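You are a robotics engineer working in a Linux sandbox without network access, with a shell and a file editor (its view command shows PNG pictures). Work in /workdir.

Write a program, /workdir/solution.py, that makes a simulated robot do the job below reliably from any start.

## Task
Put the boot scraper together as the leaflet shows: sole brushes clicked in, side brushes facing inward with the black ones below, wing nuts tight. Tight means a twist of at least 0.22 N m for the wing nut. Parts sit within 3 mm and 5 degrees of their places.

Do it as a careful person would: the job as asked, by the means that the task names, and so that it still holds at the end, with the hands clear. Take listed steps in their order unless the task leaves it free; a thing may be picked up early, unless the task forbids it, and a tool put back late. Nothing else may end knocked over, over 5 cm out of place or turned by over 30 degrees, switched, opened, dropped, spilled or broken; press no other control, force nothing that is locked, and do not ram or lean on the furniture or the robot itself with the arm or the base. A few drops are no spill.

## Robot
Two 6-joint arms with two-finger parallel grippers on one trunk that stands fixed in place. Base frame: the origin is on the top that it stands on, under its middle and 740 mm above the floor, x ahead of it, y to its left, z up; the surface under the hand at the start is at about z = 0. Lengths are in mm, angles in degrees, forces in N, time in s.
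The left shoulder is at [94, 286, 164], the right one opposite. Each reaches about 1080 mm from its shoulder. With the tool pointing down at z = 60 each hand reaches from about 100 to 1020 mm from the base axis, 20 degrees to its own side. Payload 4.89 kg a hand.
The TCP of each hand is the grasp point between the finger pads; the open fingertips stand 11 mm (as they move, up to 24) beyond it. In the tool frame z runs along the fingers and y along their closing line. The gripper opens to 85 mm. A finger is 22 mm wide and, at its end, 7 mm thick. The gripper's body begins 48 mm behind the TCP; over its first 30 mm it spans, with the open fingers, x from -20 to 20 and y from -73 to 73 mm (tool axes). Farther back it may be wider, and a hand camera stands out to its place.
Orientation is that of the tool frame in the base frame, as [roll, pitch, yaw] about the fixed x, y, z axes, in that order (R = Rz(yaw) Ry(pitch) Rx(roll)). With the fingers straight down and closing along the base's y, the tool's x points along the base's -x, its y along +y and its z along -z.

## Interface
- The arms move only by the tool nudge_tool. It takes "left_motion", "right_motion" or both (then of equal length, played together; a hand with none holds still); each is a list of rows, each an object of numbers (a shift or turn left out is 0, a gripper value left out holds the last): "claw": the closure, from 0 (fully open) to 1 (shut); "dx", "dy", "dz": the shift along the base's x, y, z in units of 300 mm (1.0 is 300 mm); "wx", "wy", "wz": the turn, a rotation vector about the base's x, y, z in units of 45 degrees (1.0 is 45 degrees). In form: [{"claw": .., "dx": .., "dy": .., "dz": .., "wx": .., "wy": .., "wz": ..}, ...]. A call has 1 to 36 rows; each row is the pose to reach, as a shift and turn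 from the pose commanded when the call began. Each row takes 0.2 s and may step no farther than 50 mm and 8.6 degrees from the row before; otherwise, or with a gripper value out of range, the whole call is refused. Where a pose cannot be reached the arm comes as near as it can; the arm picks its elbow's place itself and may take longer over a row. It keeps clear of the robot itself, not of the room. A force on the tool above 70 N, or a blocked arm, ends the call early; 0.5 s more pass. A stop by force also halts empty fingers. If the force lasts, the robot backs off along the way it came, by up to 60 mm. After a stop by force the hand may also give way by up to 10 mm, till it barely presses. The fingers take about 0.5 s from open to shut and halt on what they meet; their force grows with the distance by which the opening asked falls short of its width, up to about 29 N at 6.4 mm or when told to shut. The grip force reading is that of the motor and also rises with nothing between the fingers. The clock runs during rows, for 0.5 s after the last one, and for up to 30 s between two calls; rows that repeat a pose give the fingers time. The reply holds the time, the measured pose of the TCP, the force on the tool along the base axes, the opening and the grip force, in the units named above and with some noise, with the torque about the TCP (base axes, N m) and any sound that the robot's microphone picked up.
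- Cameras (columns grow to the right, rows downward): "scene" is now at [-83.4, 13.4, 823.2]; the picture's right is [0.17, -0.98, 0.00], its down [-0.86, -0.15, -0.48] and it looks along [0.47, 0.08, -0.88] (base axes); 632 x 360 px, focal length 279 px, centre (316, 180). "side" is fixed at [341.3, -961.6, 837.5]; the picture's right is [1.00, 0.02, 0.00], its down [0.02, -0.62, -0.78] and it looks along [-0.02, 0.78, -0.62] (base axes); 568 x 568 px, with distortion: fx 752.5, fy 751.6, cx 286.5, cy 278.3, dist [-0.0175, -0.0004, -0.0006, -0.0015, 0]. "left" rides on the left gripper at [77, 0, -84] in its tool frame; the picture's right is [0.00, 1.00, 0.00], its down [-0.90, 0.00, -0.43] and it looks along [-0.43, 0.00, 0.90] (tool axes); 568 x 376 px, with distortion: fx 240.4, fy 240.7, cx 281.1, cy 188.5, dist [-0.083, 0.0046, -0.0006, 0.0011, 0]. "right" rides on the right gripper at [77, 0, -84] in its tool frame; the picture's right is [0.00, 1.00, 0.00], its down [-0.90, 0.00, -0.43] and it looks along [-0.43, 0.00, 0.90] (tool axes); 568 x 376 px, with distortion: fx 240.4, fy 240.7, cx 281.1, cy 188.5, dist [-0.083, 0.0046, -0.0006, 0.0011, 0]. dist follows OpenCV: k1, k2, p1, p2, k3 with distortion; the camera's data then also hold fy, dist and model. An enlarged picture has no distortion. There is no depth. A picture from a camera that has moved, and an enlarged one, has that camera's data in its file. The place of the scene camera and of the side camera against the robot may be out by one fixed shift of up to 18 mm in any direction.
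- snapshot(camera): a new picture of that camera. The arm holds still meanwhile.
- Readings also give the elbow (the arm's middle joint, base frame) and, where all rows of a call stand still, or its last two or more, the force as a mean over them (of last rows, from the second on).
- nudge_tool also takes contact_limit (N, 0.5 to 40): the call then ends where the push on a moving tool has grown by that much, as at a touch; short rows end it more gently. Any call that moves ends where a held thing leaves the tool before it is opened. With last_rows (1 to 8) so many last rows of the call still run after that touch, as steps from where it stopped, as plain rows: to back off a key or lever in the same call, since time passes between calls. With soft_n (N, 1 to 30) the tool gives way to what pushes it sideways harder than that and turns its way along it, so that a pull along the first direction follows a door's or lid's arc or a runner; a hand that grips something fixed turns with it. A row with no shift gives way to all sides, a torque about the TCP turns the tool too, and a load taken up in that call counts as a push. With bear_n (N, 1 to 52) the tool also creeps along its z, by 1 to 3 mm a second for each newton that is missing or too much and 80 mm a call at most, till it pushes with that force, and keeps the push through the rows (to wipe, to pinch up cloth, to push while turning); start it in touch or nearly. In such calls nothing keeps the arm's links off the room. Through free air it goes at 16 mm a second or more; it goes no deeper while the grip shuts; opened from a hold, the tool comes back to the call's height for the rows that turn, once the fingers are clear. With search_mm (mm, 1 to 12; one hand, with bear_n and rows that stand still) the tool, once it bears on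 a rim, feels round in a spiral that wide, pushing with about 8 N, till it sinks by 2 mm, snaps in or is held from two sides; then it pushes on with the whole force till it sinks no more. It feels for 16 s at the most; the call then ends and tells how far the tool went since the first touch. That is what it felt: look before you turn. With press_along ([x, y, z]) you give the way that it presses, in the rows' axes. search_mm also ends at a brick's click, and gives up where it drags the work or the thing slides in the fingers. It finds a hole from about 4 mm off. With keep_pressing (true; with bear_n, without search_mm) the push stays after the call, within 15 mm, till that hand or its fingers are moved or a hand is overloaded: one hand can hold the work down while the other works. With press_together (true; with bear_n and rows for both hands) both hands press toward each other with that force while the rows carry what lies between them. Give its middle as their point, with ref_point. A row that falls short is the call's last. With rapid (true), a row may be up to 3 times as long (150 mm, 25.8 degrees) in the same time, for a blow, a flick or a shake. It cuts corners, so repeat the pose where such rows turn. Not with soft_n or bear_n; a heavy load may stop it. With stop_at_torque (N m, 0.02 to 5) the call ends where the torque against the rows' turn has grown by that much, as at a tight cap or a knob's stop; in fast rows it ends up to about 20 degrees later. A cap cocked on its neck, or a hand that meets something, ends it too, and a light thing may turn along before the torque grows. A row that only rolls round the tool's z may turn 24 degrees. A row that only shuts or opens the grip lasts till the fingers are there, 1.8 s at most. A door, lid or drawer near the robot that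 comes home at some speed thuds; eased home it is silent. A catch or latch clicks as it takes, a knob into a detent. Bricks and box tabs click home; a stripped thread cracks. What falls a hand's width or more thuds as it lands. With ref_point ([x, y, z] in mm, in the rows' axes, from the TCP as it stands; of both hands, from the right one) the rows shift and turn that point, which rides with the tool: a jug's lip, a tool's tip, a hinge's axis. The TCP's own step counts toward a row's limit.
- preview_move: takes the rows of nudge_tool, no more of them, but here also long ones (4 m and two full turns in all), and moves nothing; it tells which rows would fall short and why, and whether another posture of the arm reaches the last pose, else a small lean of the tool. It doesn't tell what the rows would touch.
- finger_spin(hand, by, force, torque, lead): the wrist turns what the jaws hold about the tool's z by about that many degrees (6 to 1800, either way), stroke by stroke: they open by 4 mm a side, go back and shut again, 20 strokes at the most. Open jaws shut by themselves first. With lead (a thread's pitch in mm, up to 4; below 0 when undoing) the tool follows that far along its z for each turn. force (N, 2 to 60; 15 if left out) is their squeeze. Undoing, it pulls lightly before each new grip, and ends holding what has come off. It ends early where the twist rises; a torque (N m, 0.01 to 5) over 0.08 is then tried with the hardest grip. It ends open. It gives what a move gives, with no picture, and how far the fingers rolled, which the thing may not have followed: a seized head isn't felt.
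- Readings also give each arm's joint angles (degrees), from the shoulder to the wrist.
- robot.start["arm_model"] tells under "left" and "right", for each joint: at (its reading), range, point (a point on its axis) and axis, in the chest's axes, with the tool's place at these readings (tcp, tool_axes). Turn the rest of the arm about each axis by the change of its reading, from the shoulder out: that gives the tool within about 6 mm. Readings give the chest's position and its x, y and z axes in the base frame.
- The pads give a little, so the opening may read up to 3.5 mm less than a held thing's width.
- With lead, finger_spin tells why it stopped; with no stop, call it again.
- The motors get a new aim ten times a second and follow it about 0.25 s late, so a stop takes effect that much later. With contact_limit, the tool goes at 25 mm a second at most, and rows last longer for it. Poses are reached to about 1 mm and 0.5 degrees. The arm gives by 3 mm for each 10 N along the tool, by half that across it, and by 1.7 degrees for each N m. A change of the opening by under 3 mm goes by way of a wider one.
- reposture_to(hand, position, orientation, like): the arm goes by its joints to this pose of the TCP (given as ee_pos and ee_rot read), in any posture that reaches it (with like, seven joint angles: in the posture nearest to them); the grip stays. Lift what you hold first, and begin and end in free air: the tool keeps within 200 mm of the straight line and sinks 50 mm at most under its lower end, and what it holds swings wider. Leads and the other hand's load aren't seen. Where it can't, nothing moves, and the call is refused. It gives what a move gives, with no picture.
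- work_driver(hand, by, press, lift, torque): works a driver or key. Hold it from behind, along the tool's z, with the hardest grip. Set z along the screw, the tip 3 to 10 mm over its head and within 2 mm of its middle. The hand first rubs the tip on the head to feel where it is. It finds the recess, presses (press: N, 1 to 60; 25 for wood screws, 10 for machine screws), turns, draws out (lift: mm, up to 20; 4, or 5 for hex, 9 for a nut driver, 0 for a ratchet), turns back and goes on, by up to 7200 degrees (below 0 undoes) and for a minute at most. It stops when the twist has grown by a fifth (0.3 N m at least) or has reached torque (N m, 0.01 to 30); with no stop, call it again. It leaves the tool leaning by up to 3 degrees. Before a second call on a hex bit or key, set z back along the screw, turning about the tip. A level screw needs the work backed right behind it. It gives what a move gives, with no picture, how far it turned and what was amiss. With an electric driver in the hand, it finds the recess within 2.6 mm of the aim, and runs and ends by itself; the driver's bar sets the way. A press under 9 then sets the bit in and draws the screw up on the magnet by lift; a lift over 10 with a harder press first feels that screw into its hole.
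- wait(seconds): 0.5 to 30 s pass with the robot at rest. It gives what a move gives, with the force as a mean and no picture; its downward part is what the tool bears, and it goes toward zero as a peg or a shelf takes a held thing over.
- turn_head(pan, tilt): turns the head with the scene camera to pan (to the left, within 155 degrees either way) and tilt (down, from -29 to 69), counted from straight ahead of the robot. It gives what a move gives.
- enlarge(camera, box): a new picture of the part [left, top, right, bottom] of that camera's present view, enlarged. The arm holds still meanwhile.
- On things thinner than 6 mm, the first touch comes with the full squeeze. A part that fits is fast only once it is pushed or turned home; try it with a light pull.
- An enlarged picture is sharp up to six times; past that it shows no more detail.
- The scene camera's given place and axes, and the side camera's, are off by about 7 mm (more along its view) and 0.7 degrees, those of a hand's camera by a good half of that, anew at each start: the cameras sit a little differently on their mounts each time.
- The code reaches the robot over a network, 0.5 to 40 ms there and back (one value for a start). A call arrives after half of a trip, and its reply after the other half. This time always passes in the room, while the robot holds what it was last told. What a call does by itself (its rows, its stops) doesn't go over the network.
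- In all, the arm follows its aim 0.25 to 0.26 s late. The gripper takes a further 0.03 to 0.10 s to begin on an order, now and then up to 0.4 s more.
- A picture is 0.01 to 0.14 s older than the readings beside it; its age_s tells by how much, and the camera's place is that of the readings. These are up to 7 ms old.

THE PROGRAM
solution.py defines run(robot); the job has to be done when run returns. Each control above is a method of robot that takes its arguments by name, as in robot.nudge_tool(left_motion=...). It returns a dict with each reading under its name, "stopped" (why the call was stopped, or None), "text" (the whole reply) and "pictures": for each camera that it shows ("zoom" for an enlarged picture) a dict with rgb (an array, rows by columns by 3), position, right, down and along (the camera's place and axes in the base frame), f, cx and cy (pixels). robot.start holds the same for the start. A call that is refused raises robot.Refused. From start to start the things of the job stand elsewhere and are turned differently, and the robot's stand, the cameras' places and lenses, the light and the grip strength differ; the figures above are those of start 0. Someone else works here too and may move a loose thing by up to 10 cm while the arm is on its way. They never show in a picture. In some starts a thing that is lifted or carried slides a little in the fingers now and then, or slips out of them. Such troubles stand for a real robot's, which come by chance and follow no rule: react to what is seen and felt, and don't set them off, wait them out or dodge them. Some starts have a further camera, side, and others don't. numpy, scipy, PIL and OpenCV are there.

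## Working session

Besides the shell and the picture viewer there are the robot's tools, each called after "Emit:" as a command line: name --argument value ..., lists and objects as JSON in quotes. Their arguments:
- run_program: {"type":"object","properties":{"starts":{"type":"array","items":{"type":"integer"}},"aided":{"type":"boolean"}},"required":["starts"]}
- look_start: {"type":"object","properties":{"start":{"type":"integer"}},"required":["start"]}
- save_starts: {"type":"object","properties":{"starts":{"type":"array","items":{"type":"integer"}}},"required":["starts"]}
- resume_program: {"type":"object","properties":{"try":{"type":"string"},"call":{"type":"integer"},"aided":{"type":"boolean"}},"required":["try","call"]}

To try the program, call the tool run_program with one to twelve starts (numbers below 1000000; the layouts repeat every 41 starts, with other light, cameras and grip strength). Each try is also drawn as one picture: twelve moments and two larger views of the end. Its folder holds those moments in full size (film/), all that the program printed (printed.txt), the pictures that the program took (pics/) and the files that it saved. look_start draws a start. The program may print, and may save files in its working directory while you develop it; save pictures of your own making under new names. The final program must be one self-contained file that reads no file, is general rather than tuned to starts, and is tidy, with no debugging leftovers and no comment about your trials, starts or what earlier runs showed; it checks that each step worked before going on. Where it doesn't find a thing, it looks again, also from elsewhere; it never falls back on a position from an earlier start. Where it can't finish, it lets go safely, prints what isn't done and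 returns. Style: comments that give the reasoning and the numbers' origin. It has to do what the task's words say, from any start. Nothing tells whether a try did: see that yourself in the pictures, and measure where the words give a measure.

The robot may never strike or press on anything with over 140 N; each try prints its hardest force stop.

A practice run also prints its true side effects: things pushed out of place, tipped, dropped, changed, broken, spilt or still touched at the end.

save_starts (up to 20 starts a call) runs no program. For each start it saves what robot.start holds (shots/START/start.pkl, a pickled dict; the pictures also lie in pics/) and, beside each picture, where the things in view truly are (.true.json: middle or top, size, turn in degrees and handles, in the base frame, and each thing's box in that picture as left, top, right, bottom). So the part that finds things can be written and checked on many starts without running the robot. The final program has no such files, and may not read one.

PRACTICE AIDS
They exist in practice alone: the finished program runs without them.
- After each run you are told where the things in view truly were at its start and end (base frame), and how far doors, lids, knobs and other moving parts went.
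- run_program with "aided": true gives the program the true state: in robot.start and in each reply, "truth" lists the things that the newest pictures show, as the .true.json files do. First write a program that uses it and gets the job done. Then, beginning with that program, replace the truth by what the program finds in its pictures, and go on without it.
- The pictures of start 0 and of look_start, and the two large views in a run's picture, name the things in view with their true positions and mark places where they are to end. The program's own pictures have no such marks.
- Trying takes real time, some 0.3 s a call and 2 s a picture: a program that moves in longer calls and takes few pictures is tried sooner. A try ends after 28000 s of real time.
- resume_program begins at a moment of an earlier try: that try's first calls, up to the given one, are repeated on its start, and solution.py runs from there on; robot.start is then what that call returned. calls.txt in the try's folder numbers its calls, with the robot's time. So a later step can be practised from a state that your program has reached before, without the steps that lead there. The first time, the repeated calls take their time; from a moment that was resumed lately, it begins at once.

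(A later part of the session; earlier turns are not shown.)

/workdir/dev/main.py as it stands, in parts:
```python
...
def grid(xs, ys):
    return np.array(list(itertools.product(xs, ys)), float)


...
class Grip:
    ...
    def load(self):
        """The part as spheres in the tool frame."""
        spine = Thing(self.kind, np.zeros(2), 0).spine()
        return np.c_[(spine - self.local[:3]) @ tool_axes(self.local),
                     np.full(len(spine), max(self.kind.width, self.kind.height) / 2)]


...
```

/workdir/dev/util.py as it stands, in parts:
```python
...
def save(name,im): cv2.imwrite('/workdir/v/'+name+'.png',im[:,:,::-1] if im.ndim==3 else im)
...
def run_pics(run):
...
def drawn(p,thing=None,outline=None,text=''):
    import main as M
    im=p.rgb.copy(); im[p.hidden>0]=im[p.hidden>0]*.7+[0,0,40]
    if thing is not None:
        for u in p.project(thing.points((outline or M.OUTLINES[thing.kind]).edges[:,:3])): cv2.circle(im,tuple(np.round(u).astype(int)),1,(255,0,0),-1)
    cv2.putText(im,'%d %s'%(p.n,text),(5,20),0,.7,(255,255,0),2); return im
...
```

```bash
cd /workdir/runs; head -70 020_start2/log.txt | cut -c1-260
```

```text
  72    60 calibrate True [315.2  82.3] 270.48 -0.15 true-est [0.8 0.7] dz 0.1 yaw 0.5 tilt 0
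  72    60 survey [736. 536.] 8 [] 15
  72    60 PICK left sole brush [ 359.6 -257.6] local [ 0.  0. 28.  0.  0.  0.] open 43 cost 12.96
  75    81   inspect [ 3.7 -6.9] 3.75 true-est [0.9 1.5] dz 0.0 yaw 0.2 tilt 0
  80    88   in hand [ 0.72  0.19 -0.19  0.36] w 36.10 true-est [0.8 0.4] dz 0.0 yaw 0.1 tilt 0
  86    95   base [-0.1  0.1] 0.01 true-est [0.9 0.7] dz 0.1 yaw 0.5 tilt 0
  88   102   in hand [-0.94 -0.11  0.21  0.48] w 36.10 true-est [-0.   0.6] dz -3.5 yaw -0.4 tilt 1
  91   106    ! ['heard: snap'] None
  93   109   click False 6.75
  93   109 TROUBLE in fit : the sole brush did not go home
  94   112    ! ['heard: pop'] None
  99   129 PUT [145.   6.]
  99   129 PICK left sole brush [145.   6.] local [ 0.  0. 28.  0.  0.  0.] open 52 cost 0.00
 102   135   inspect [-0.7 -0.8] 0.16 true-est [-0.2 -0.7] dz 0.0 yaw -0.2 tilt 0
 110   145   in hand [-0.47  0.39 -0.31  0.38] w 35.90 true-est [-0.2 -0.2] dz -0.0 yaw -0.0 tilt 0
 116   152   base [ 0.2 -0.1] -0.03 true-est [0.7 0.7] dz 0.1 yaw 0.5 tilt 0
 117   156    ! [] stopped in row 8 (left hand): the held thing left the tool; the commanded pose is now the measured one
 117   156 TROUBLE in line_up : the sole brush has slipped out of the fingers
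 119   160 search sole brush [335.7  51.9]
 159   210   known [(248, 439, 0.98)]
 159   210 PICK right sole brush [247.7 438.6] local [-15.   0.  28.  -0.   0. 180.] open 52 cost 15.00
 163   226   inspect [ 0.6 -0.6] 0.64 true-est [ 0.2 -0.2] dz 0.0 yaw -0.4 tilt 0
 173   238   in hand [ 1.64 -0.28  0.    0.39] w 36.00 true-est [0.9 0.6] dz 0.0 yaw 0.0 tilt 0
 182   270 PUT [145.  81.]
 182   270 PICK right sole brush [145.  81.] local [ 0.  0. 28.  0.  0.  0.] open 52 cost 0.00
 186   280   inspect [-0.2 -0.7] -0.14 true-est [0.7 0.8] dz 0.0 yaw 0.1 tilt 0
 193   289   in hand [ 0.53 -0.81 -0.21  0.4 ] w 36.10 true-est [0.7 0.4] dz 0.0 yaw 0.2 tilt 0
 198   296   base [ 0.2 -0.1] 0.12 true-est [0.5 0.8] dz 0.1 yaw 0.4 tilt 0
 200   303   in hand [-0.67 -1.36  0.1   0.54] w 36.10 true-est [-0.4 -0.2] dz 0.5 yaw -0.3 tilt 0
 205   309    ! ['heard: snap'] None
 206   311   click True 0.25
 208   315 FITTED sole brush (-31, 21)
 208   315 search sole brush None
 235   352   known []
 235   352 search sole brush None
 262   388   known []
 262   388 search sole brush None
 289   425   known []
 289   425 search sole brush None
 316   462   known []
 316   462 search sole brush None
 343   499   known []
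 343   499 search sole brush None
 370   538   known []
 370   538 search sole brush None
 397   574   known []
 397   574 search sole brush None
 424   610   known []
 424   610 search sole brush None
 451   645   known []
 451   645 search sole brush None
 478   682   known []
 478   682 search sole brush None
 505   721   known []
 505   721 search sole brush None
 532   760   known []
 532   760 search sole brush None
 559   799   known []
 559   799 search sole brush None
 586   835   known []
 586   835 search sole brush None
 613   874   known []
 613   874 search sole brush None
 640   910   known []
 641   913 END cpu 227.71 real 1108.30 pics 354
```

```bash
cd /workdir/runs; grep -n -A14 "in hand \[-0.94" 020_start2/all.txt | cut -c1-220; sed -n '/^  99 .*PICK/,/search sole/p' 020_start2/all.txt | cut -c1-220; grep -B6 "in hand \[-0.94" 020_start2/all.txt | cut -c1-220
```

```text
35:  88   102   in hand [-0.94 -0.11  0.21  0.48] w 36.10 true-est [-0.   0.6] dz -3.5 yaw -0.4 tilt 1
36-   89 103.4 l r4 {'contact_limit': 7.0} [336.1, 51.4, 50.3] [179.8, -0.1, -179.6] F [1.0, 0.3, -1.2] M [0.01, 0.01, 0.04] w 36.1  
37-   90 104.2 l r1  [335.1, 51.8, 50.6] [180.0, 0.1, -179.6] F [0.5, 0.0, -0.1] M [0.04, -0.02, -0.04] w 36.1  
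38-   91 105.9 l r6 {'bear_n': 2} [335.6, 52.0, 47.4] [-179.9, 0.4, -179.6] F [1.3, 0.6, -0.9] M [0.13, -0.2, 0.01] w 36.1  ['heard: snap']
39-  91   106    ! ['heard: snap'] None
40-   92 107.7 l r6 {'bear_n': 5} [335.6, 52.0, 47.4] [-179.9, 0.4, -179.6] F [-1.6, 6.0, 6.2] M [0.1, -0.15, 0.01] w 36.1  
41-   93 109.4 l r6 {'bear_n': 10} [335.6, 52.0, 47.4] [-179.9, 0.3, -179.6] F [-1.6, 5.2, 8.2] M [0.15, -0.1, -0.01] w 36.1  
42-  93   109   click False 6.75
43-  93   109 TROUBLE in fit : the sole brush did not go home
44-   94 112.5 l r13  [334.7, 52.1, 176.5] [-179.8, 0.0, -179.6] F [-0.1, 0.5, -0.7] M [-0.03, 0.06, -0.02] w 32.2  ['heard: pop']
45-  94   112    ! ['heard: pop'] None
46-   95 116.1 l r12  [146.0, 4.7, 176.4] [179.8, -0.1, -89.8] F [0.2, 0.2, -0.2] M [0.0, 0.0, -0.03] w 32.2  
47-   96 122.8 l r18 {'contact_limit': 4} [144.8, 4.1, 40.5] [179.9, 0.0, -89.7] F [0.1, 0.6, 0.6] M [0.08, 0.01, 0.01] w 32.2 stopped in row 18 (left hand): the force on the tool changed by as much as was asked; the com
48-   97 124.2 l r4 {'bear_n': 5} [144.8, 4.1, 40.4] [-180.0, 0.0, -89.7] F [-1.0, 0.3, 3.6] M [0.11, -0.04, 0.04] w 32.2  
49-   98 125.8 l r1  [144.8, 4.1, 40.5] [179.9, 0.0, -89.7] F [0.0, 0.4, 0.1] M [0.04, 0.02, 0.0] w 39.7  
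  99   129 PICK left sole brush [145.   6.] local [ 0.  0. 28.  0.  0.  0.] open 52 cost 0.00
   100 130.9 l r2  [145.9, 6.2, 178.8] [180.0, -0.2, -90.2] F [-0.1, 0.6, 0.7] M [0.02, 0.0, 0.01] w 52.4  
   101 135.3 l r13 {'contact_limit': 7.0} [145.5, 5.5, 96.4] [179.9, -0.1, -90.2] F [0.4, -0.6, -0.3] M [0.02, 0.01, -0.01] w 52.4  
 102   135   inspect [-0.7 -0.8] 0.16 true-est [-0.2 -0.7] dz 0.0 yaw -0.2 tilt 0
   103 137.7 l r7 {'contact_limit': 7.0} [143.6, 6.0, 67.5] [179.9, -0.1, -90.2] F [0.8, -0.4, -0.1] M [0.0, 0.03, 0.03] w 52.4  
   104 140.3 l r8 {'contact_limit': 7.0} [143.9, 5.4, 26.9] [179.9, -0.1, -90.2] F [-1.0, 0.0, 0.4] M [0.02, 0.0, -0.01] w 52.4  
   105 141.0 l r1  [143.7, 5.5, 27.6] [179.9, -0.1, -89.7] F [-0.1, -1.0, -0.5] M [0.01, -0.02, -0.02] w 52.4  
   106 141.8 l r1  [143.7, 5.5, 27.5] [179.9, -0.1, -89.7] F [0.2, -0.2, -0.1] M [-0.01, 0.03, 0.01] w 52.4  
   107 142.5 l r1  [144.9, 5.4, 29.0] [179.9, -0.1, -89.7] F [0.5, 0.3, -1.1] M [-0.05, 0.0, 0.0] w 52.4  
   108 143.2 l r1  [143.8, 5.3, 28.1] [-179.7, -0.1, -90.0] F [-0.2, 0.4, 0.2] M [0.05, -0.01, -0.04] w 52.4  
   109 144.7 l r1  [143.8, 5.3, 28.2] [-179.7, -0.1, -90.0] F [-0.8, 0.1, -0.5] M [0.05, 0.03, 0.02] w 35.9  
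 110   145   in hand [-0.47  0.39 -0.31  0.38] w 35.90 true-est [-0.2 -0.2] dz -0.0 yaw -0.0 tilt 0
   111 148.3 l r14  [144.0, 4.9, 179.7] [-179.7, 0.2, -90.0] F [-0.5, 0.2, -0.3] M [0.03, 0.0, 0.02] w 35.9  
   112 152.0 l r12  [336.3, 52.7, 177.3] [-179.9, -0.1, -179.6] F [-0.4, -0.5, -0.3] M [-0.03, -0.05, 0.03] w 35.9  
 116   152   base [ 0.2 -0.1] -0.03 true-est [0.7 0.7] dz 0.1 yaw 0.5 tilt 0
   117 156.1 l r17 {'contact_limit': 7.0} [336.3, 51.9, 114.9] [-179.9, -0.1, -179.5] F [-0.5, 1.2, 1.1] M [0.0, 0.0, 0.0] w 0.0 stopped in row 8 (left hand): the held thing left the tool; the commanded pose is now the m
 117   156    ! [] stopped in row 8 (left hand): the held thing left the tool; the commanded pose is now the measured one
 117   156 TROUBLE in line_up : the sole brush has slipped out of the fingers
   118 157.1 l r1  [336.3, 51.9, 114.8] [-179.9, -0.1, -179.5] F [-0.2, 0.2, 0.0] M [-0.02, 0.0, 0.01] w 8.1  
   119 159.6 l r10  [335.7, 52.5, 181.7] [-179.9, 0.0, -179.5] F [-0.5, -0.4, -0.2] M [-0.02, -0.01, -0.02] w 8.1  
 119   160 search sole brush [335.7  51.9]
   79 88.4 l r1  [362.9, -264.6, 27.8] [179.9, 0.3, -169.1] F [0.2, 0.4, -0.2] M [0.01, -0.01, -0.01] w 36.1  
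  80    88   in hand [ 0.72  0.19 -0.19  0.36] w 36.10 true-est [0.8 0.4] dz 0.0 yaw 0.1 tilt 0
   81 92.1 l r14  [364.0, -264.9, 180.2] [179.9, 0.3, -169.1] F [0.1, 0.6, -0.5] M [0.0, 0.01, 0.02] w 36.1  
   82 95.1 l r8  [336.3, 49.7, 182.8] [179.8, -0.1, -179.6] F [0.6, -0.5, 0.0] M [0.04, 0.0, -0.02] w 36.1  
  86    95   base [-0.1  0.1] 0.01 true-est [0.9 0.7] dz 0.1 yaw 0.5 tilt 0
   87 101.9 l r17 {'contact_limit': 7.0} [334.9, 52.4, 56.3] [179.8, -0.1, -179.6] F [0.8, -0.2, -1.2] M [-0.01, -0.01, 0.01] w 36.1  
  88   102   in hand [-0.94 -0.11  0.21  0.48] w 36.10 true-est [-0.   0.6] dz -3.5 yaw -0.4 tilt 1
```

```bash
cd /workdir/runs; grep -v "   base \|  inspect" 020_start11/log.txt | cut -c1-220
```

```text
  72    68 calibrate True [274.  130.3] 269.98 0.16 true-est [ 1.  -0.3] dz -0.2 yaw 0.0 tilt 0
  72    68 survey [688. 588.] 8 [] 15
  72    68 PICK left sole brush [ 237.4 -225.9] local [ 0.  0. 28.  0.  0.  0.] open 52 cost 23.10
  82   104   in hand [ 1.08 -0.   -0.17  0.34] w 35.90 true-est [-0.8 -0.5] dz 0.0 yaw -0.2 tilt 0
  91   118   in hand [-2.44  0.36  0.24  0.43] w 35.90 true-est [-1.7 -0.1] dz 0.0 yaw 0.1 tilt 0
  96   127   click False 2.94
  96   127 TROUBLE in fit : the sole brush did not go home
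 102   147 PUT [120. -92.]
 102   147 PICK left sole brush [120. -92.] local [ 0.  0. 28.  0.  0.  0.] open 52 cost 0.00
 114   163   in hand [3.58 0.5  0.14 0.35] w 36.10 true-est [ 1.  -0.5] dz 0.0 yaw -0.1 tilt 0
 123   178   in hand [-2.06  0.75  0.31  0.43] w 36.10 true-est [-1.4  0.2] dz 0.1 yaw -0.1 tilt 0
 128   186    ! ['heard: snap'] None
 128   186   click True -0.46
 130   191 FITTED sole brush (-31, 21)
 130   191 PICK left sole brush [264.5 505.7] local [ 0.  -3.9 31.8 15.   0.   0. ] open 60 cost 30.00
 141   212    ! [] stopped in row 14 (left hand): the held thing left the tool; the commanded pose is now the measured one
 141   212 TROUBLE in pick_up : the sole brush has slipped out of the fingers
 143   214 search sole brush [266.  500.8]
 146   218   known [(250, 518, 0.89)]
 146   218 PICK left sole brush [250.4 518.3] local [15.  -3.9 31.8 15.   0.   0. ] open 60 cost 45.00
 159   261 PUT [120. -92.]
 159   261 PICK left sole brush [120. -92.] local [ 0.  0. 28.  0.  0.  0.] open 52 cost 0.00
 169   275   in hand [ 0.67 -0.25 -0.05  0.35] w 36.30 true-est [ 1.4 -0.1] dz 0.0 yaw 0.5 tilt 0
 178   290   in hand [ 0.58  0.14 -0.31  0.42] w 36.30 true-est [1.2 0.1] dz 0.8 yaw 0.3 tilt 1
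 183   297    ! ['heard: snap'] None
 184   298   click True -0.16
 186   303 FITTED sole brush (31, 21)
 186   303 PICK left scraper bar [439.2 199.8] local [ 0.   0.  41.9  0.   0.   0. ] open 30 cost 0.00
 197   320   in hand [ 0.62 -0.09 -0.1   0.38] w 11.80 true-est [-0.1  0.4] dz 0.0 yaw -0.1 tilt 0
 205   333   in hand [-0.67 -0.47 -0.02  0.36] w 11.80 true-est [-1.   0.3] dz -0.1 yaw -0.2 tilt 0
 222   366   slide True 1.04 calls 14 xy [-0.2 -0.7]
 224   370 FITTED scraper bar (0, -81)
 224   370 PICK left sleeve [428.6 -34.7] local [ 0.   0.  28.3  0.   0.   0. ] open 36 cost 0.00
 232   385   in hand [0.04 0.12 0.   0.64] w 17.80 true-est [0.1 0.1] dz 0.0 yaw 0.0 tilt 1
 240   395   in hand [0.25 0.46 0.   0.54] w 17.80 true-est [-0.2  0.2] dz 0.1 yaw 0.0 tilt 1
 246   409   thread True 56.60 calls 5
 248   413 FITTED sleeve (np.float64(-95.0), np.float64(65.0))
 248   413 PICK left sleeve [432.9  91.1] local [ 0.   0.  28.3  0.   0.   0. ] open 36 cost 0.00
 255   425   in hand [-0.58  0.21  0.    0.51] w 16.70 true-est [-0.5 -0.4] dz 0.0 yaw 0.0 tilt 0
 263   435   in hand [0.54 0.17 0.   0.53] w 16.70 true-est [ 0.7 -0.3] dz 0.7 yaw 0.0 tilt 0
 269   448   thread True 54.50 calls 5
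 271   452 FITTED sleeve (np.float64(95.0), np.float64(-35.0))
 271   452 PICK left sleeve [396.9 478.5] local [ 0.   0.  28.3  0.   0.   0. ] open 36 cost 27.60
 278   468   in hand [-0.13  0.37  0.    0.61] w 18.30 true-est [0.3 0.4] dz 0.0 yaw 0.0 tilt 0
 286   478   in hand [-0.   -0.21  0.    0.58] w 18.30 true-est [-0.4 -0.1] dz -0.2 yaw 0.0 tilt 0
 292   491   thread True 55.40 calls 5
 294   496 FITTED sleeve (np.float64(95.0), np.float64(65.0))
 294   496 PICK left sleeve [569.5 384.4] local [  1.7   2.9  28.7 -10.4   6.   60. ] open 36 cost 31.33
 300   512 TROUBLE in pick_up : the hand met something
 302   516 search sleeve [570.9 384.2]
 338   563   known [(448, -557, 0.74)]
 338   563 PICK right sleeve [ 447.6 -556.9] local [ 0.   0.  28.3  0.   0.  90. ] open 36 cost 33.82
 341   572 TROUBLE in inspect : the sleeve is not where it was
 343   576 search sleeve [ 447.6 -556.9]
 346   578   known [(448, -722, 0.75)]
 346   578 PICK right sleeve [ 447.7 -721.9] local [  0.    0.   28.3   0.   -0.  210. ] open 36 cost 0.00
 350   591 TROUBLE in inspect : the sleeve is not where it was
 352   595 search sleeve [ 447.7 -721.9]
 355   596   known [(447, -603, 0.76)]
 355   596 TROUBLE in advance : no sleeve can be got at
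 355   596 search sleeve [ 446.8 -603.2]
 358   600   known [(447, -680, 0.75)]
 358   600 PICK right sleeve [ 447.3 -679.8] local [  0.    0.   28.3  -0.    0.  150. ] open 36 cost 0.00
 361   609 TROUBLE in inspect : the sleeve is not where it was
 361   609 ENOUGH
 361   609 END cpu 73.36 real 688.49 pics 136
```

```bash
cd /workdir/runs; for s in 3 9 11 14; do echo == $s; grep -B5 "TROUBLE.*the hand met" 020_start$s/all.txt | cut -c1-200; done
```

```text
== 3
   233 344.7 r r1  [241.4, 399.3, 63.4] [-179.9, 0.0, -87.3] F [24.3, -3.0, 1.0] M [-0.27, -0.74, 0.12] w 12.1  
   234 345.4 r r1  [241.4, 399.4, 63.4] [-179.9, 0.1, -87.3] F [25.8, -3.1, -0.1] M [-0.18, -0.78, 0.09] w 12.1  
   235 346.1 r r1  [241.3, 399.6, 63.2] [-179.8, 0.1, -87.3] F [25.3, -5.8, 3.0] M [-0.2, -0.82, 0.1] w 12.1  
   236 348.4 r r9 {'bear_n': 2.2} [241.6, 399.8, 62.9] [-179.9, 0.1, -87.2] F [25.8, -2.0, -0.1] M [-0.04, -0.83, -0.05] w 12.1  
   237 349.6 r r3 {'contact_limit': 7.0} [240.0, 399.6, 63.5] [179.9, 0.3, -87.1] F [0.7, 0.4, -2.3] M [-0.02, -0.02, 0.04] w 12.5 stopped in row 3 (right hand): the force on the tool changed by as mu
 237   350 TROUBLE in slide_in : the hand met something
== 9
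   209 349.8 r r1  [176.5, 124.5, 61.0] [180.0, 0.0, -89.2] F [27.9, -4.4, 1.6] M [-0.09, -0.79, -0.07] w 12.2  
   210 350.5 r r1  [176.5, 124.5, 60.9] [180.0, 0.0, -89.2] F [28.2, -0.9, 3.1] M [-0.19, -0.8, -0.15] w 12.2  
   211 351.2 r r1  [176.5, 124.5, 60.8] [180.0, 0.0, -89.2] F [27.9, -3.0, 5.5] M [-0.14, -0.78, -0.07] w 12.5  
   212 353.0 r r6 {'bear_n': 2.2} [175.8, 124.3, 61.2] [179.9, 0.1, -89.1] F [26.5, -1.4, 0.5] M [-0.09, -0.8, -0.09] w 12.5  
   213 354.2 r r3 {'contact_limit': 7.0} [175.6, 123.8, 61.0] [179.9, 0.3, -89.1] F [1.6, -0.1, -2.7] M [-0.01, -0.05, -0.01] w 12.1 stopped in row 3 (right hand): the force on the tool changed by as 
 213   354 TROUBLE in slide_in : the hand met something
--
   472 847.6 l r4  [245.0, -166.8, 180.0] [179.9, 0.2, 179.8] F [0.7, -0.6, -0.2] M [-0.01, 0.0, 0.04] w 66.4  
   473 851.8 l r12 {'contact_limit': 7.0} [245.7, -166.9, 100.9] [179.9, 0.2, 179.6] F [-0.8, -0.2, 0.2] M [-0.05, 0.0, 0.0] w 66.4  
 474   852   inspect [-1.9 -4.6] 0.84 true-est [-0.1  0.6] dz 0.0 yaw 0.2 tilt 3
   475 854.7 l r8 {'contact_limit': 7.0} [243.1, -171.0, 61.1] [179.9, 0.2, -179.4] F [0.2, -0.1, -0.9] M [0.04, -0.02, 0.01] w 66.4  
   476 856.3 l r7 {'contact_limit': 7.0} [243.4, -171.7, 43.2] [-180.0, 0.2, -179.4] F [-0.4, -0.4, 0.8] M [-0.09, -0.04, 0.02] w 66.4 stopped in row 4 (left hand): the force on the tool changed by as
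 476   856 TROUBLE in pick_up : the hand met something
--
   629 1126.2 r r1  [269.6, 206.7, 114.6] [-180.0, 0.0, 0.9] F [14.4, -0.8, -1.5] M [-0.02, -0.17, -0.18] w 52.6  
   630 1126.9 r r1  [269.6, 206.7, 114.6] [-180.0, -0.1, 0.9] F [16.8, -0.3, -1.7] M [0.01, -0.23, -0.12] w 52.6  
   631 1127.7 r r1  [269.5, 206.7, 114.7] [-180.0, -0.2, 0.9] F [17.0, 0.5, -0.7] M [0.01, -0.23, -0.14] w 52.6  
   632 1130.0 r r9 {'bear_n': 2.2} [269.4, 206.8, 114.3] [-179.9, -0.3, 0.8] F [15.5, -0.8, 1.0] M [0.0, -0.3, -0.19] w 52.6  
   633 1131.4 r r3 {'contact_limit': 7.0} [269.5, 206.7, 113.9] [-179.8, -0.1, 0.9] F [1.0, 0.7, -1.2] M [0.0, -0.02, 0.0] w 52.6 stopped in row 3 (right hand): the force on the tool changed by as muc
 633  1131 TROUBLE in slide_in : the hand met something
== 11
   296 502.5 l r6  [570.9, 387.2, 178.9] [180.0, -12.2, -120.2] F [0.9, -1.0, 0.2] M [-0.02, 0.0, -0.01] w 36.4  
   297 506.9 l r13 {'contact_limit': 7.0} [570.5, 387.2, 98.0] [-179.9, -12.2, -120.2] F [1.0, 0.5, 0.7] M [0.0, 0.05, 0.0] w 36.4  
 298   507   inspect [ 1.4 -0.3] 0.00 true-est [-0.1 -0.2] dz 0.0 yaw 0.0 tilt 0
   299 509.6 l r8 {'contact_limit': 7.0} [572.7, 387.1, 60.2] [180.0, -12.2, -120.2] F [0.8, 0.4, 0.5] M [0.0, -0.02, -0.01] w 36.4  
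   300 512.2 l r8 {'contact_limit': 7.0} [571.8, 387.0, 29.8] [-179.8, -12.3, -120.3] F [-0.8, 0.0, -0.1] M [-0.08, -0.03, -0.04] w 36.4 stopped in row 8 (left hand): the force on the tool changed by 
 300   512 TROUBLE in pick_up : the hand met something
== 14
   135 174.3 r r15  [263.0, 464.9, 180.4] [-171.7, -11.7, 25.1] F [0.4, 0.0, -0.4] M [0.03, 0.02, 0.03] w 57.2  
   136 178.4 r r12 {'contact_limit': 7.0} [262.5, 464.5, 101.1] [-171.7, -11.7, 25.1] F [0.5, 0.6, 0.0] M [0.01, 0.02, -0.01] w 57.2  
 137   178   inspect [ 0.9 -0.3] 1.23 true-est [0.7 1.1] dz 0.0 yaw -1.4 tilt 0
   138 180.8 r r7 {'contact_limit': 7.0} [263.2, 464.7, 71.3] [-171.7, -11.7, 26.6] F [-0.2, 0.7, 0.1] M [0.02, -0.03, -0.02] w 57.2  
   139 182.3 r r8 {'contact_limit': 7.0} [262.6, 464.0, 59.7] [-172.0, -11.9, 26.6] F [-0.1, 1.2, 0.9] M [-0.01, -0.04, -0.02] w 57.2 stopped in row 3 (right hand): the force on the tool changed by as
 139   182 TROUBLE in pick_up : the hand met something
```

```bash
cd /workdir/runs; awk '$1>=198 && $1<=256' 020_start3/all.txt | cut -c1-170
```

```text
   198 309.2 r r1  [241.6, 399.1, 78.1] [179.6, 0.0, -87.2] F [0.3, -0.6, -1.1] M [-0.02, -0.01, -0.03] w 12.1  
   199 309.9 r r1  [240.7, 400.0, 77.3] [-179.7, -0.1, -87.1] F [-0.3, 0.7, -1.4] M [-0.04, 0.0, -0.01] w 12.1  
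   200 310.6 r r1  [241.6, 399.3, 78.0] [-179.7, -0.1, -87.2] F [-0.2, -0.2, -1.9] M [-0.01, 0.02, -0.01] w 12.1  
   201 313.5 r r12 {'bear_n': 2.2} [242.5, 399.6, 68.8] [-180.0, 0.0, -87.2] F [0.7, 0.1, -1.3] M [-0.01, 0.0, 0.03] w 12.1  
   202 316.4 r r12 {'bear_n': 2.2} [242.3, 399.4, 58.0] [-180.0, 0.1, -87.2] F [0.0, 0.3, -0.8] M [0.0, 0.01, -0.03] w 12.1  
   203 317.4 r r2 {'bear_n': 2.2} [242.4, 399.0, 57.4] [-179.9, 0.1, -87.2] F [1.5, 1.8, 0.0] M [0.12, -0.05, 0.01] w 12.1  
   204 318.3 r r2 {'bear_n': 2.2} [242.4, 399.4, 57.4] [-179.9, 0.1, -87.2] F [2.4, -1.2, 0.7] M [0.02, -0.06, 0.04] w 12.1  
   205 319.4 r r3 {'contact_limit': 7.0} [242.4, 398.6, 58.1] [-180.0, 0.0, -87.2] F [3.8, 1.9, -2.6] M [0.02, -0.13, -0.03] w 12.1  
   206 320.1 r r1  [242.1, 398.8, 59.7] [-180.0, -0.1, -87.2] F [3.7, 1.2, -3.9] M [0.04, -0.12, 0.02] w 12.1  
   207 321.4 r r4 {'bear_n': 2.2} [242.2, 398.7, 58.2] [-180.0, -0.1, -87.2] F [4.0, 1.1, -1.0] M [0.04, -0.13, 0.0] w 12.1  
   208 322.4 r r2 {'bear_n': 2.2} [242.1, 398.8, 57.3] [-180.0, 0.0, -87.2] F [3.9, 0.3, 0.9] M [0.04, -0.05, 0.02] w 12.1  
   209 323.3 r r2 {'bear_n': 2.2} [242.1, 398.8, 57.3] [-180.0, 0.0, -87.2] F [3.9, 0.4, 0.7] M [0.06, -0.07, 0.03] w 12.1  
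   210 324.4 r r3 {'contact_limit': 7.0} [242.1, 399.0, 57.6] [-179.9, -0.2, -87.2] F [6.3, -1.3, -3.3] M [0.0, -0.14, -0.01] w 12.1  
   211 325.1 r r1  [242.1, 400.0, 59.2] [-179.7, -0.3, -87.3] F [8.0, -1.5, -3.5] M [-0.01, -0.19, -0.01] w 12.1  
   212 325.8 r r1  [242.2, 400.2, 59.6] [-179.9, 0.0, -87.3] F [7.1, -1.1, -2.9] M [-0.11, -0.22, 0.0] w 12.1  
   213 326.5 r r1  [242.2, 400.2, 59.6] [-180.0, 0.0, -87.3] F [8.3, -2.2, -3.5] M [-0.14, -0.23, 0.0] w 12.1  
   214 327.2 r r1  [242.1, 400.1, 59.6] [-179.7, 0.0, -87.3] F [10.6, -1.1, -3.1] M [-0.34, -0.34, 0.06] w 12.1  
   215 328.0 r r1  [242.2, 400.1, 59.7] [-180.0, 0.0, -87.3] F [10.6, -1.4, -4.8] M [-0.09, -0.36, 0.06] w 12.1  
   216 328.7 r r1  [242.0, 400.0, 59.6] [-180.0, 0.0, -87.3] F [13.0, -4.8, -4.8] M [-0.09, -0.37, 0.11] w 12.1  
   217 330.0 r r4 {'bear_n': 2.2} [242.0, 400.0, 59.6] [-180.0, 0.0, -87.3] F [12.2, -6.3, 1.2] M [-0.12, -0.33, 0.11] w 12.1  
   218 331.1 r r3 {'contact_limit': 7.0} [242.0, 400.0, 59.6] [179.9, 0.0, -87.3] F [11.0, -2.5, -2.7] M [-0.24, -0.36, 0.07] w 12.1  
   219 331.8 r r1  [242.0, 400.1, 62.1] [179.8, -0.1, -87.2] F [8.8, 0.3, -4.7] M [-0.08, -0.26, -0.22] w 12.1  
   220 332.6 r r1  [242.0, 400.1, 62.2] [179.8, -0.1, -87.2] F [9.8, 0.3, -3.9] M [0.01, -0.27, -0.15] w 12.1  
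   221 333.3 r r1  [241.8, 399.8, 62.3] [-179.7, 0.3, -87.2] F [10.9, 1.9, -4.3] M [0.13, -0.37, 0.06] w 12.1  
   222 334.0 r r1  [241.9, 399.7, 62.5] [-179.9, 0.3, -87.2] F [9.5, 1.1, -4.3] M [0.1, -0.28, 0.01] w 12.1  
   223 336.1 r r8 {'bear_n': 2.2} [242.2, 399.4, 60.7] [-180.0, 0.3, -87.2] F [7.7, 0.7, 0.3] M [0.04, -0.23, 0.03] w 12.1  
   224 337.8 r r6 {'bear_n': 2.2} [242.1, 399.4, 60.3] [-180.0, 0.3, -87.2] F [7.2, 0.0, 1.2] M [-0.04, -0.2, 0.01] w 12.1  
   225 338.9 r r3 {'contact_limit': 7.0} [242.0, 399.3, 60.4] [-179.7, 0.3, -87.2] F [11.3, 2.9, -4.3] M [0.09, -0.36, 0.06] w 12.1  
   226 339.6 r r1  [241.8, 399.1, 62.9] [-179.9, -0.3, -87.2] F [14.0, 2.5, -5.6] M [0.15, -0.47, 0.04] w 12.1  
   227 340.4 r r1  [241.7, 398.9, 63.2] [-179.8, -0.1, -87.2] F [15.6, 0.3, -3.6] M [-0.07, -0.51, 0.04] w 12.1  
   228 341.1 r r1  [241.7, 399.0, 63.2] [-179.7, -0.1, -87.2] F [16.2, -2.2, -2.1] M [-0.11, -0.54, 0.07] w 12.1  
   229 341.8 r r1  [241.7, 399.0, 63.2] [-179.7, -0.2, -87.3] F [17.6, -1.0, -2.6] M [-0.08, -0.56, 0.02] w 12.1  
   230 342.5 r r1  [241.8, 399.2, 63.2] [179.9, -0.2, -87.2] F [18.6, -3.9, -0.7] M [-0.18, -0.59, -0.1] w 12.1  
   231 343.2 r r1  [241.7, 399.3, 63.2] [-179.9, -0.2, -87.2] F [21.2, -3.5, -0.5] M [-0.18, -0.65, -0.07] w 12.1  
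   232 343.9 r r1  [241.4, 399.3, 63.4] [-179.6, -0.1, -87.2] F [23.0, -3.6, -0.4] M [-0.11, -0.76, -0.06] w 12.1  
   233 344.7 r r1  [241.4, 399.3, 63.4] [-179.9, 0.0, -87.3] F [24.3, -3.0, 1.0] M [-0.27, -0.74, 0.12] w 12.1  
   234 345.4 r r1  [241.4, 399.4, 63.4] [-179.9, 0.1, -87.3] F [25.8, -3.1, -0.1] M [-0.18, -0.78, 0.09] w 12.1  
   235 346.1 r r1  [241.3, 399.6, 63.2] [-179.8, 0.1, -87.3] F [25.3, -5.8, 3.0] M [-0.2, -0.82, 0.1] w 12.1  
   236 348.4 r r9 {'bear_n': 2.2} [241.6, 399.8, 62.9] [-179.9, 0.1, -87.2] F [25.8, -2.0, -0.1] M [-0.04, -0.83, -0.05] w 12.1  
   237 349.6 r r3 {'contact_limit': 7.0} [240.0, 399.6, 63.5] [179.9, 0.3, -87.1] F [0.7, 0.4, -2.3] M [-0.02, -0.02, 0.04] w 12.5 stopped in row 3 (right hand): the forc
 237   350 TROUBLE in slide_in : the hand met something
   238 352.7 r r13  [240.3, 399.5, 179.2] [179.9, 0.2, -87.1] F [-0.1, 0.4, -2.1] M [0.05, 0.03, -0.03] w 11.9  
   239 354.8 r r6  [471.1, 332.0, 181.2] [180.0, 0.1, -90.0] F [0.3, 0.9, -1.4] M [-0.04, -0.02, 0.0] w 11.9  
   240 360.8 r r17 {'contact_limit': 4} [470.6, 331.2, 57.3] [-179.9, 0.1, -90.0] F [-0.5, 1.1, -1.2] M [-0.04, 0.0, -0.03] w 11.9  
   241 364.4 r r24 {'contact_limit': 3} [470.7, 331.9, 45.0] [-179.9, 0.2, -90.0] F [-0.2, -0.9, 1.1] M [0.02, 0.02, -0.04] w 11.9 stopped in row 15 (right hand): the for
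   242 365.3 r r1  [470.6, 331.9, 44.9] [-179.9, 0.2, -90.0] F [0.3, -0.2, 0.0] M [0.04, -0.02, -0.03] w 19.6  
   243 368.4 r r13  [470.5, 331.1, 179.2] [-179.9, 0.3, -90.0] F [-0.3, 0.4, -0.7] M [0.0, -0.02, 0.01] w 19.6  
 243   368 PUT [470. 331.]
 243   368 PICK right scraper bar [470. 331.] local [ 0.   0.  41.9  0.   0.   0. ] open 30 cost 0.00
   244 369.6 r r1  [469.6, 330.4, 179.8] [179.7, -0.2, -90.0] F [-1.0, -0.7, -0.5] M [-0.01, -0.03, 0.02] w 30.3  
   245 373.3 r r11 {'contact_limit': 7.0} [469.7, 331.0, 111.7] [179.8, -0.1, -90.0] F [0.5, -0.3, -0.6] M [0.01, -0.01, 0.0] w 30.3  
 246   373   inspect [1.6 0.2] -0.01 true-est [0.8 0.6] dz 0.0 yaw 0.0 tilt 0
   247 375.4 r r7 {'contact_limit': 7.0} [470.9, 330.9, 87.4] [179.8, -0.1, -90.0] F [-0.3, -0.1, 0.6] M [-0.02, 0.02, 0.03] w 30.3  
   248 378.3 r r9 {'contact_limit': 7.0} [471.2, 330.6, 42.0] [179.8, -0.1, -90.0] F [0.0, 0.2, -0.2] M [-0.04, 0.05, 0.04] w 30.3  
   249 379.0 r r1  [471.5, 331.0, 41.1] [179.7, -0.2, -90.0] F [0.3, -0.4, 0.1] M [-0.02, -0.01, 0.02] w 30.3  
   250 379.9 r r1  [471.7, 331.3, 42.5] [-179.9, -0.5, -90.0] F [-0.1, 0.1, 1.8] M [0.01, 0.02, 0.0] w 11.8  
 251   380   in hand [-0.09  0.16  0.02  0.45] w 11.80 true-est [ 0.8 -0.3] dz 0.0 yaw -0.0 tilt 0
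   252 383.5 r r14  [471.8, 331.1, 179.8] [-179.9, -0.5, -90.0] F [0.5, -0.2, -1.6] M [-0.03, -0.01, 0.02] w 11.8  
   253 385.6 r r6  [241.8, 400.3, 179.8] [180.0, -0.2, -87.2] F [0.4, -0.5, -1.5] M [0.01, -0.01, 0.02] w 11.8  
 256   386   base [-1.3 -0. ] 0.06 true-est [0.8 0.1] dz -0.4 yaw 0.1 tilt 0
```

```bash
cd /workdir/runs; grep -h "  slide" 020_*/log.txt | awk '{print $4,$5,$7,$9,$10,$11}' | sort -k3 -n | tr '\n' ';'; echo;  awk '$1>=596 && $1<=633' 020_start9/all.txt | cut -c1-150
```

```text
True 1.03 2 [-0.5 -0. ];True 0.43 3 [-0.7 -0.5] ;True 0.69 3 [-0. -0.6] ;True 1.04 3 [-0.5 -0.3] ;True 1.07 4 [ 0.2 -0.5];True 1.17 4 [ 0. -0.1];True 1.37 4 [0.6 0.4] ;True 1.44 4 [-0.4 -0.8] ;True -0.49 5 [ 0.4 -0.1];True -0.51 5 [-0.5 0.1] ;True -0.51 5 [0.1 0.1] ;True -0.71 5 [ 0.3 -0.;True -0.81 5 [-0.3 0.1] ;True 0.04 5 [-0.1 0.2] ;True 0.07 5 [-0.1 -0.4] ;True 0.09 5 [ 0.9 -0.6];True 0.32 5 [-0.6 0.3] ;True 0.69 5 [ 0.6 -0.4];True 0.84 5 [ 0.1 -0.3];True -0.09 6 [ 0.2 -0.6];True -0.15 6 [-0.5 0.3] ;True -0.31 6 [-0.1 0.4] ;True 0.02 6 [ 0.1 -0.1];True 0.02 6 [-0.4 -0. ];True 0.02 6 [-0.4 0.3] ;True 0.03 6 [-0.5 0.3] ;True 0.17 6 [0.3 0.2] ;True 0.23 6 [-0.3 0.2] ;True 0.71 6 [-0.1 0.1] ;True 0.85 6 [-0. -0.2] ;True 1.32 6 [-0.1 0. ];True 1.41 6 [-1.3 -0.4] ;True 1.44 6 [-0.2 0.1] ;True -0.21 7 [ 0.5 -0.7];True -0.39 7 [0.6 0.3] ;True 0.29 7 [ 0.5 -0.6];True 0.39 7 [0.5 0. ];True 0.69 7 [ 0.3 -0.5];True 1.12 7 [0.1 0.3] ;True 1.22 7 [ 0.1 -0.1];True -0.17 8 [0.2 0.3] ;True -0.37 8 [ 0.5 -0.;True -0.65 8 [ 0.3 -0.7];True 0.02 8 [ 0.3 -0.;True 1.05 12 [ 0.8 -0.1];True 1.04 14 [-0.2 -0.7] ;True 1.15 15 [ 0.1 -1.3];True 0.09 18 [-0. 0.8] ;True 1.49 18 [-0.1 -1.3] ;True 1.32 19 [ 0.5 -0.8];
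   596 1081.1 r r1  [219.3, -66.7, 177.3] [-179.7, 0.1, 179.9] F [0.0, 0.6, -0.1] M [0.0, -0.04, 0.0] w 66.5  
   597 1085.3 r r12 {'contact_limit': 7.0} [220.1, -67.3, 100.0] [179.9, 0.0, 179.9] F [0.5, -0.8, -0.9] M [0.0, 0.01, 0.04] w 66.5  
 598  1085   inspect [-0.5 -0.4] 0.33 true-est [0.5 0.4] dz 0.0 yaw -0.3 tilt 0
   599 1088.2 r r8 {'contact_limit': 7.0} [220.0, -67.3, 59.3] [179.9, 0.0, 179.9] F [-0.1, 0.0, 0.0] M [0.03, -0.02, 0.0] w 66.5  
   600 1088.9 r r1  [219.7, -67.2, 61.0] [179.9, 0.0, -179.6] F [1.1, -0.4, 0.3] M [0.0, 0.01, 0.01] w 66.5  
   601 1091.3 r r8 {'contact_limit': 7.0} [218.1, -67.2, 29.4] [179.9, -0.1, -179.6] F [-0.4, -0.1, 0.1] M [0.01, 0.03, 0.01] w 66.5  
   602 1092.1 r r1  [219.9, -67.0, 31.2] [179.9, 0.0, -179.6] F [0.0, 0.3, -0.5] M [-0.02, 0.0, -0.01] w 66.5  
   603 1093.5 r r1  [220.0, -66.9, 31.2] [179.9, 0.0, 179.9] F [1.0, 1.0, -0.5] M [0.01, -0.01, -0.01] w 52.8  
 604  1094   in hand [0.31 0.03 0.43 0.68] w 52.80 true-est [ 0.5 -0.1] dz 0.0 yaw 0.1 tilt 0
   605 1097.2 r r14  [220.1, -68.7, 178.3] [-179.8, -0.3, 179.9] F [0.2, -0.6, -0.7] M [-0.02, 0.01, 0.01] w 52.8  
   606 1102.4 r r20  [219.8, 118.1, 178.1] [180.0, -0.2, -30.5] F [-0.7, -0.4, -0.4] M [0.03, 0.02, -0.01] w 52.8  
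   607 1103.7 r r4  [219.5, 156.7, 178.4] [-179.8, -0.1, 0.5] F [-1.0, -0.4, -0.2] M [-0.03, 0.01, 0.01] w 52.8  
 611  1104   base [-0.1  0.1] 0.00 true-est [ 0.7 -0.1] dz -0.2 yaw 0.1 tilt 0
   612 1105.5 r r2  [269.6, 205.0, 178.3] [-179.9, -0.1, 0.5] F [-0.7, 0.7, -1.5] M [0.0, -0.02, -0.03] w 52.8  
   613 1108.0 r r8 {'contact_limit': 7.0} [270.1, 206.9, 139.1] [-179.9, -0.1, 0.5] F [-0.2, -0.5, 0.1] M [0.02, -0.01, -0.05] w 52.8  
 614  1108   in hand [ 0.78 -0.11  0.43  0.64] w 52.80 true-est [ 0.3 -0.1] dz 0.1 yaw 0.5 tilt 1
   615 1109.5 r r4 {'contact_limit': 7.0} [269.7, 207.0, 133.1] [-179.9, -0.2, 0.5] F [-0.2, -0.1, -1.0] M [-0.03, -0.01, 0.01] w 52.8  
   616 1110.2 r r1  [269.9, 206.7, 134.1] [-179.9, -0.2, 1.1] F [-0.2, -0.1, -1.7] M [0.0, 0.0, -0.03] w 52.8  
   617 1113.2 r r12 {'bear_n': 2.2} [269.7, 206.0, 123.9] [-179.9, -0.2, 1.0] F [1.5, 0.4, -1.2] M [-0.03, -0.03, 0.03] w 52.8  
   618 1116.1 r r12 {'bear_n': 2.2} [269.9, 206.8, 112.5] [-179.9, -0.2, 1.0] F [0.7, -0.1, -0.5] M [0.0, -0.02, 0.05] w 52.8  
   619 1117.8 r r6 {'bear_n': 2.2} [269.9, 206.6, 111.7] [-179.9, -0.3, 1.0] F [-0.1, -0.7, 0.3] M [0.03, -0.11, 0.01] w 52.8  
   620 1119.3 r r5 {'bear_n': 2.2} [269.9, 206.6, 111.8] [-179.9, -0.3, 1.0] F [-0.3, -0.7, 1.0] M [0.03, -0.07, -0.01] w 52.8  
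   621 1120.5 r r3 {'contact_limit': 7.0} [269.6, 206.4, 112.3] [-179.9, 0.1, 0.9] F [2.9, 0.7, -1.5] M [0.01, -0.09, -0.06] w 52.8  
   622 1121.2 r r1  [269.8, 206.9, 114.2] [180.0, 0.0, 0.8] F [6.4, -0.2, -1.5] M [-0.04, -0.07, -0.11] w 52.8  
   623 1121.9 r r1  [269.8, 206.9, 114.3] [180.0, 0.0, 0.8] F [6.3, -0.2, -2.1] M [0.0, -0.12, -0.08] w 52.8  
   624 1122.6 r r1  [269.7, 206.8, 114.4] [-179.9, -0.1, 0.7] F [8.5, 2.2, -2.7] M [-0.01, -0.11, -0.09] w 52.8  
   625 1123.3 r r1  [269.7, 206.6, 114.6] [-179.9, -0.2, 0.7] F [10.6, 1.6, -3.2] M [-0.01, -0.14, -0.15] w 52.8  
   626 1124.1 r r1  [269.6, 206.8, 114.7] [179.5, -0.2, 0.7] F [10.9, -0.6, -0.8] M [0.01, -0.17, -0.16] w 52.8  
   627 1124.8 r r1  [269.7, 206.7, 114.6] [179.9, 0.0, 0.8] F [11.7, -1.1, -1.2] M [-0.01, -0.31, -0.16] w 52.8  
   628 1125.5 r r1  [269.7, 206.6, 114.6] [-179.9, 0.0, 0.9] F [16.1, 2.6, -1.4] M [0.01, -0.13, -0.21] w 52.8  
   629 1126.2 r r1  [269.6, 206.7, 114.6] [-180.0, 0.0, 0.9] F [14.4, -0.8, -1.5] M [-0.02, -0.17, -0.18] w 52.6  
   630 1126.9 r r1  [269.6, 206.7, 114.6] [-180.0, -0.1, 0.9] F [16.8, -0.3, -1.7] M [0.01, -0.23, -0.12] w 52.6  
   631 1127.7 r r1  [269.5, 206.7, 114.7] [-180.0, -0.2, 0.9] F [17.0, 0.5, -0.7] M [0.01, -0.23, -0.14] w 52.6  
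   632 1130.0 r r9 {'bear_n': 2.2} [269.4, 206.8, 114.3] [-179.9, -0.3, 0.8] F [15.5, -0.8, 1.0] M [0.0, -0.3, -0.19] w 52.6  
   633 1131.4 r r3 {'contact_limit': 7.0} [269.5, 206.7, 113.9] [-179.8, -0.1, 0.9] F [1.0, 0.7, -1.2] M [0.0, -0.02, 0.0] w 52.6 stopped in row 3 (ri
 633  1131 TROUBLE in slide_in : the hand met something
 633  1131 ENOUGH
 633  1131 END cpu 88.75 real 1126.01 pics 155
```

```bash
cd /workdir/dev; cat > t20.py <<'E'
import sys; from util import *; import main as M
P=run_pics('020_start11')
ims=[]
for p in P:
    if 298<=p.n<=312 or 338<=p.n<=341: ims.append(cv2.resize(drawn(p,None,None,p.tag),(568,376)))
print(len(ims)); save('a',grid(ims[:12],3))
S=pickle.load(open('/workdir/runs/020_start11/states.pkl','rb'))
s=S[2]; print(s['n'],s['corner'],np.round(s['fixtures'],2),np.round(s['clutter']))
E
python t20.py
```

```text
8
300 [688. 588.] [[ 5.825e+02 -6.620e+02  1.000e+00 -0.000e+00  9.650e+01  2.130e+02
   2.650e+02  5.900e-01  8.100e-01]
 [ 7.090e+02 -6.620e+02  1.000e+00 -0.000e+00  3.000e+01  2.130e+02
   2.650e+02  0.000e+00  0.000e+00]
 [ 5.765e+02  1.270e+02  1.000e+00 -0.000e+00  9.650e+01  2.130e+02
   2.650e+02  5.900e-01  8.100e-01]
 [ 7.030e+02  1.270e+02  1.000e+00 -0.000e+00  3.000e+01  2.130e+02
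   2.650e+02  0.000e+00  0.000e+00]] [[ 283. -597.    1.   -0.  117.   66.   42.    0.    0.]
 [ 435. -604.    0.    1.   28.   11.   42.    0.    0.]
 [ 429. -500.    0.    1.   32.   14.   42.    0.    0.]
 [ 420. -402.    0.    1.   36.   11.   42.    0.    0.]
 [ 276. -368.    0.    1.   32.   89.   42.    0.    0.]
 [ 401. -303.    0.    1.   30.   20.   42.    0.    0.]
 [ 296. -292.    1.    1.   21.   20.   42.    0.    0.]
 [ 220. -292.    0.    1.   16.   16.   42.    0.    0.]]
```

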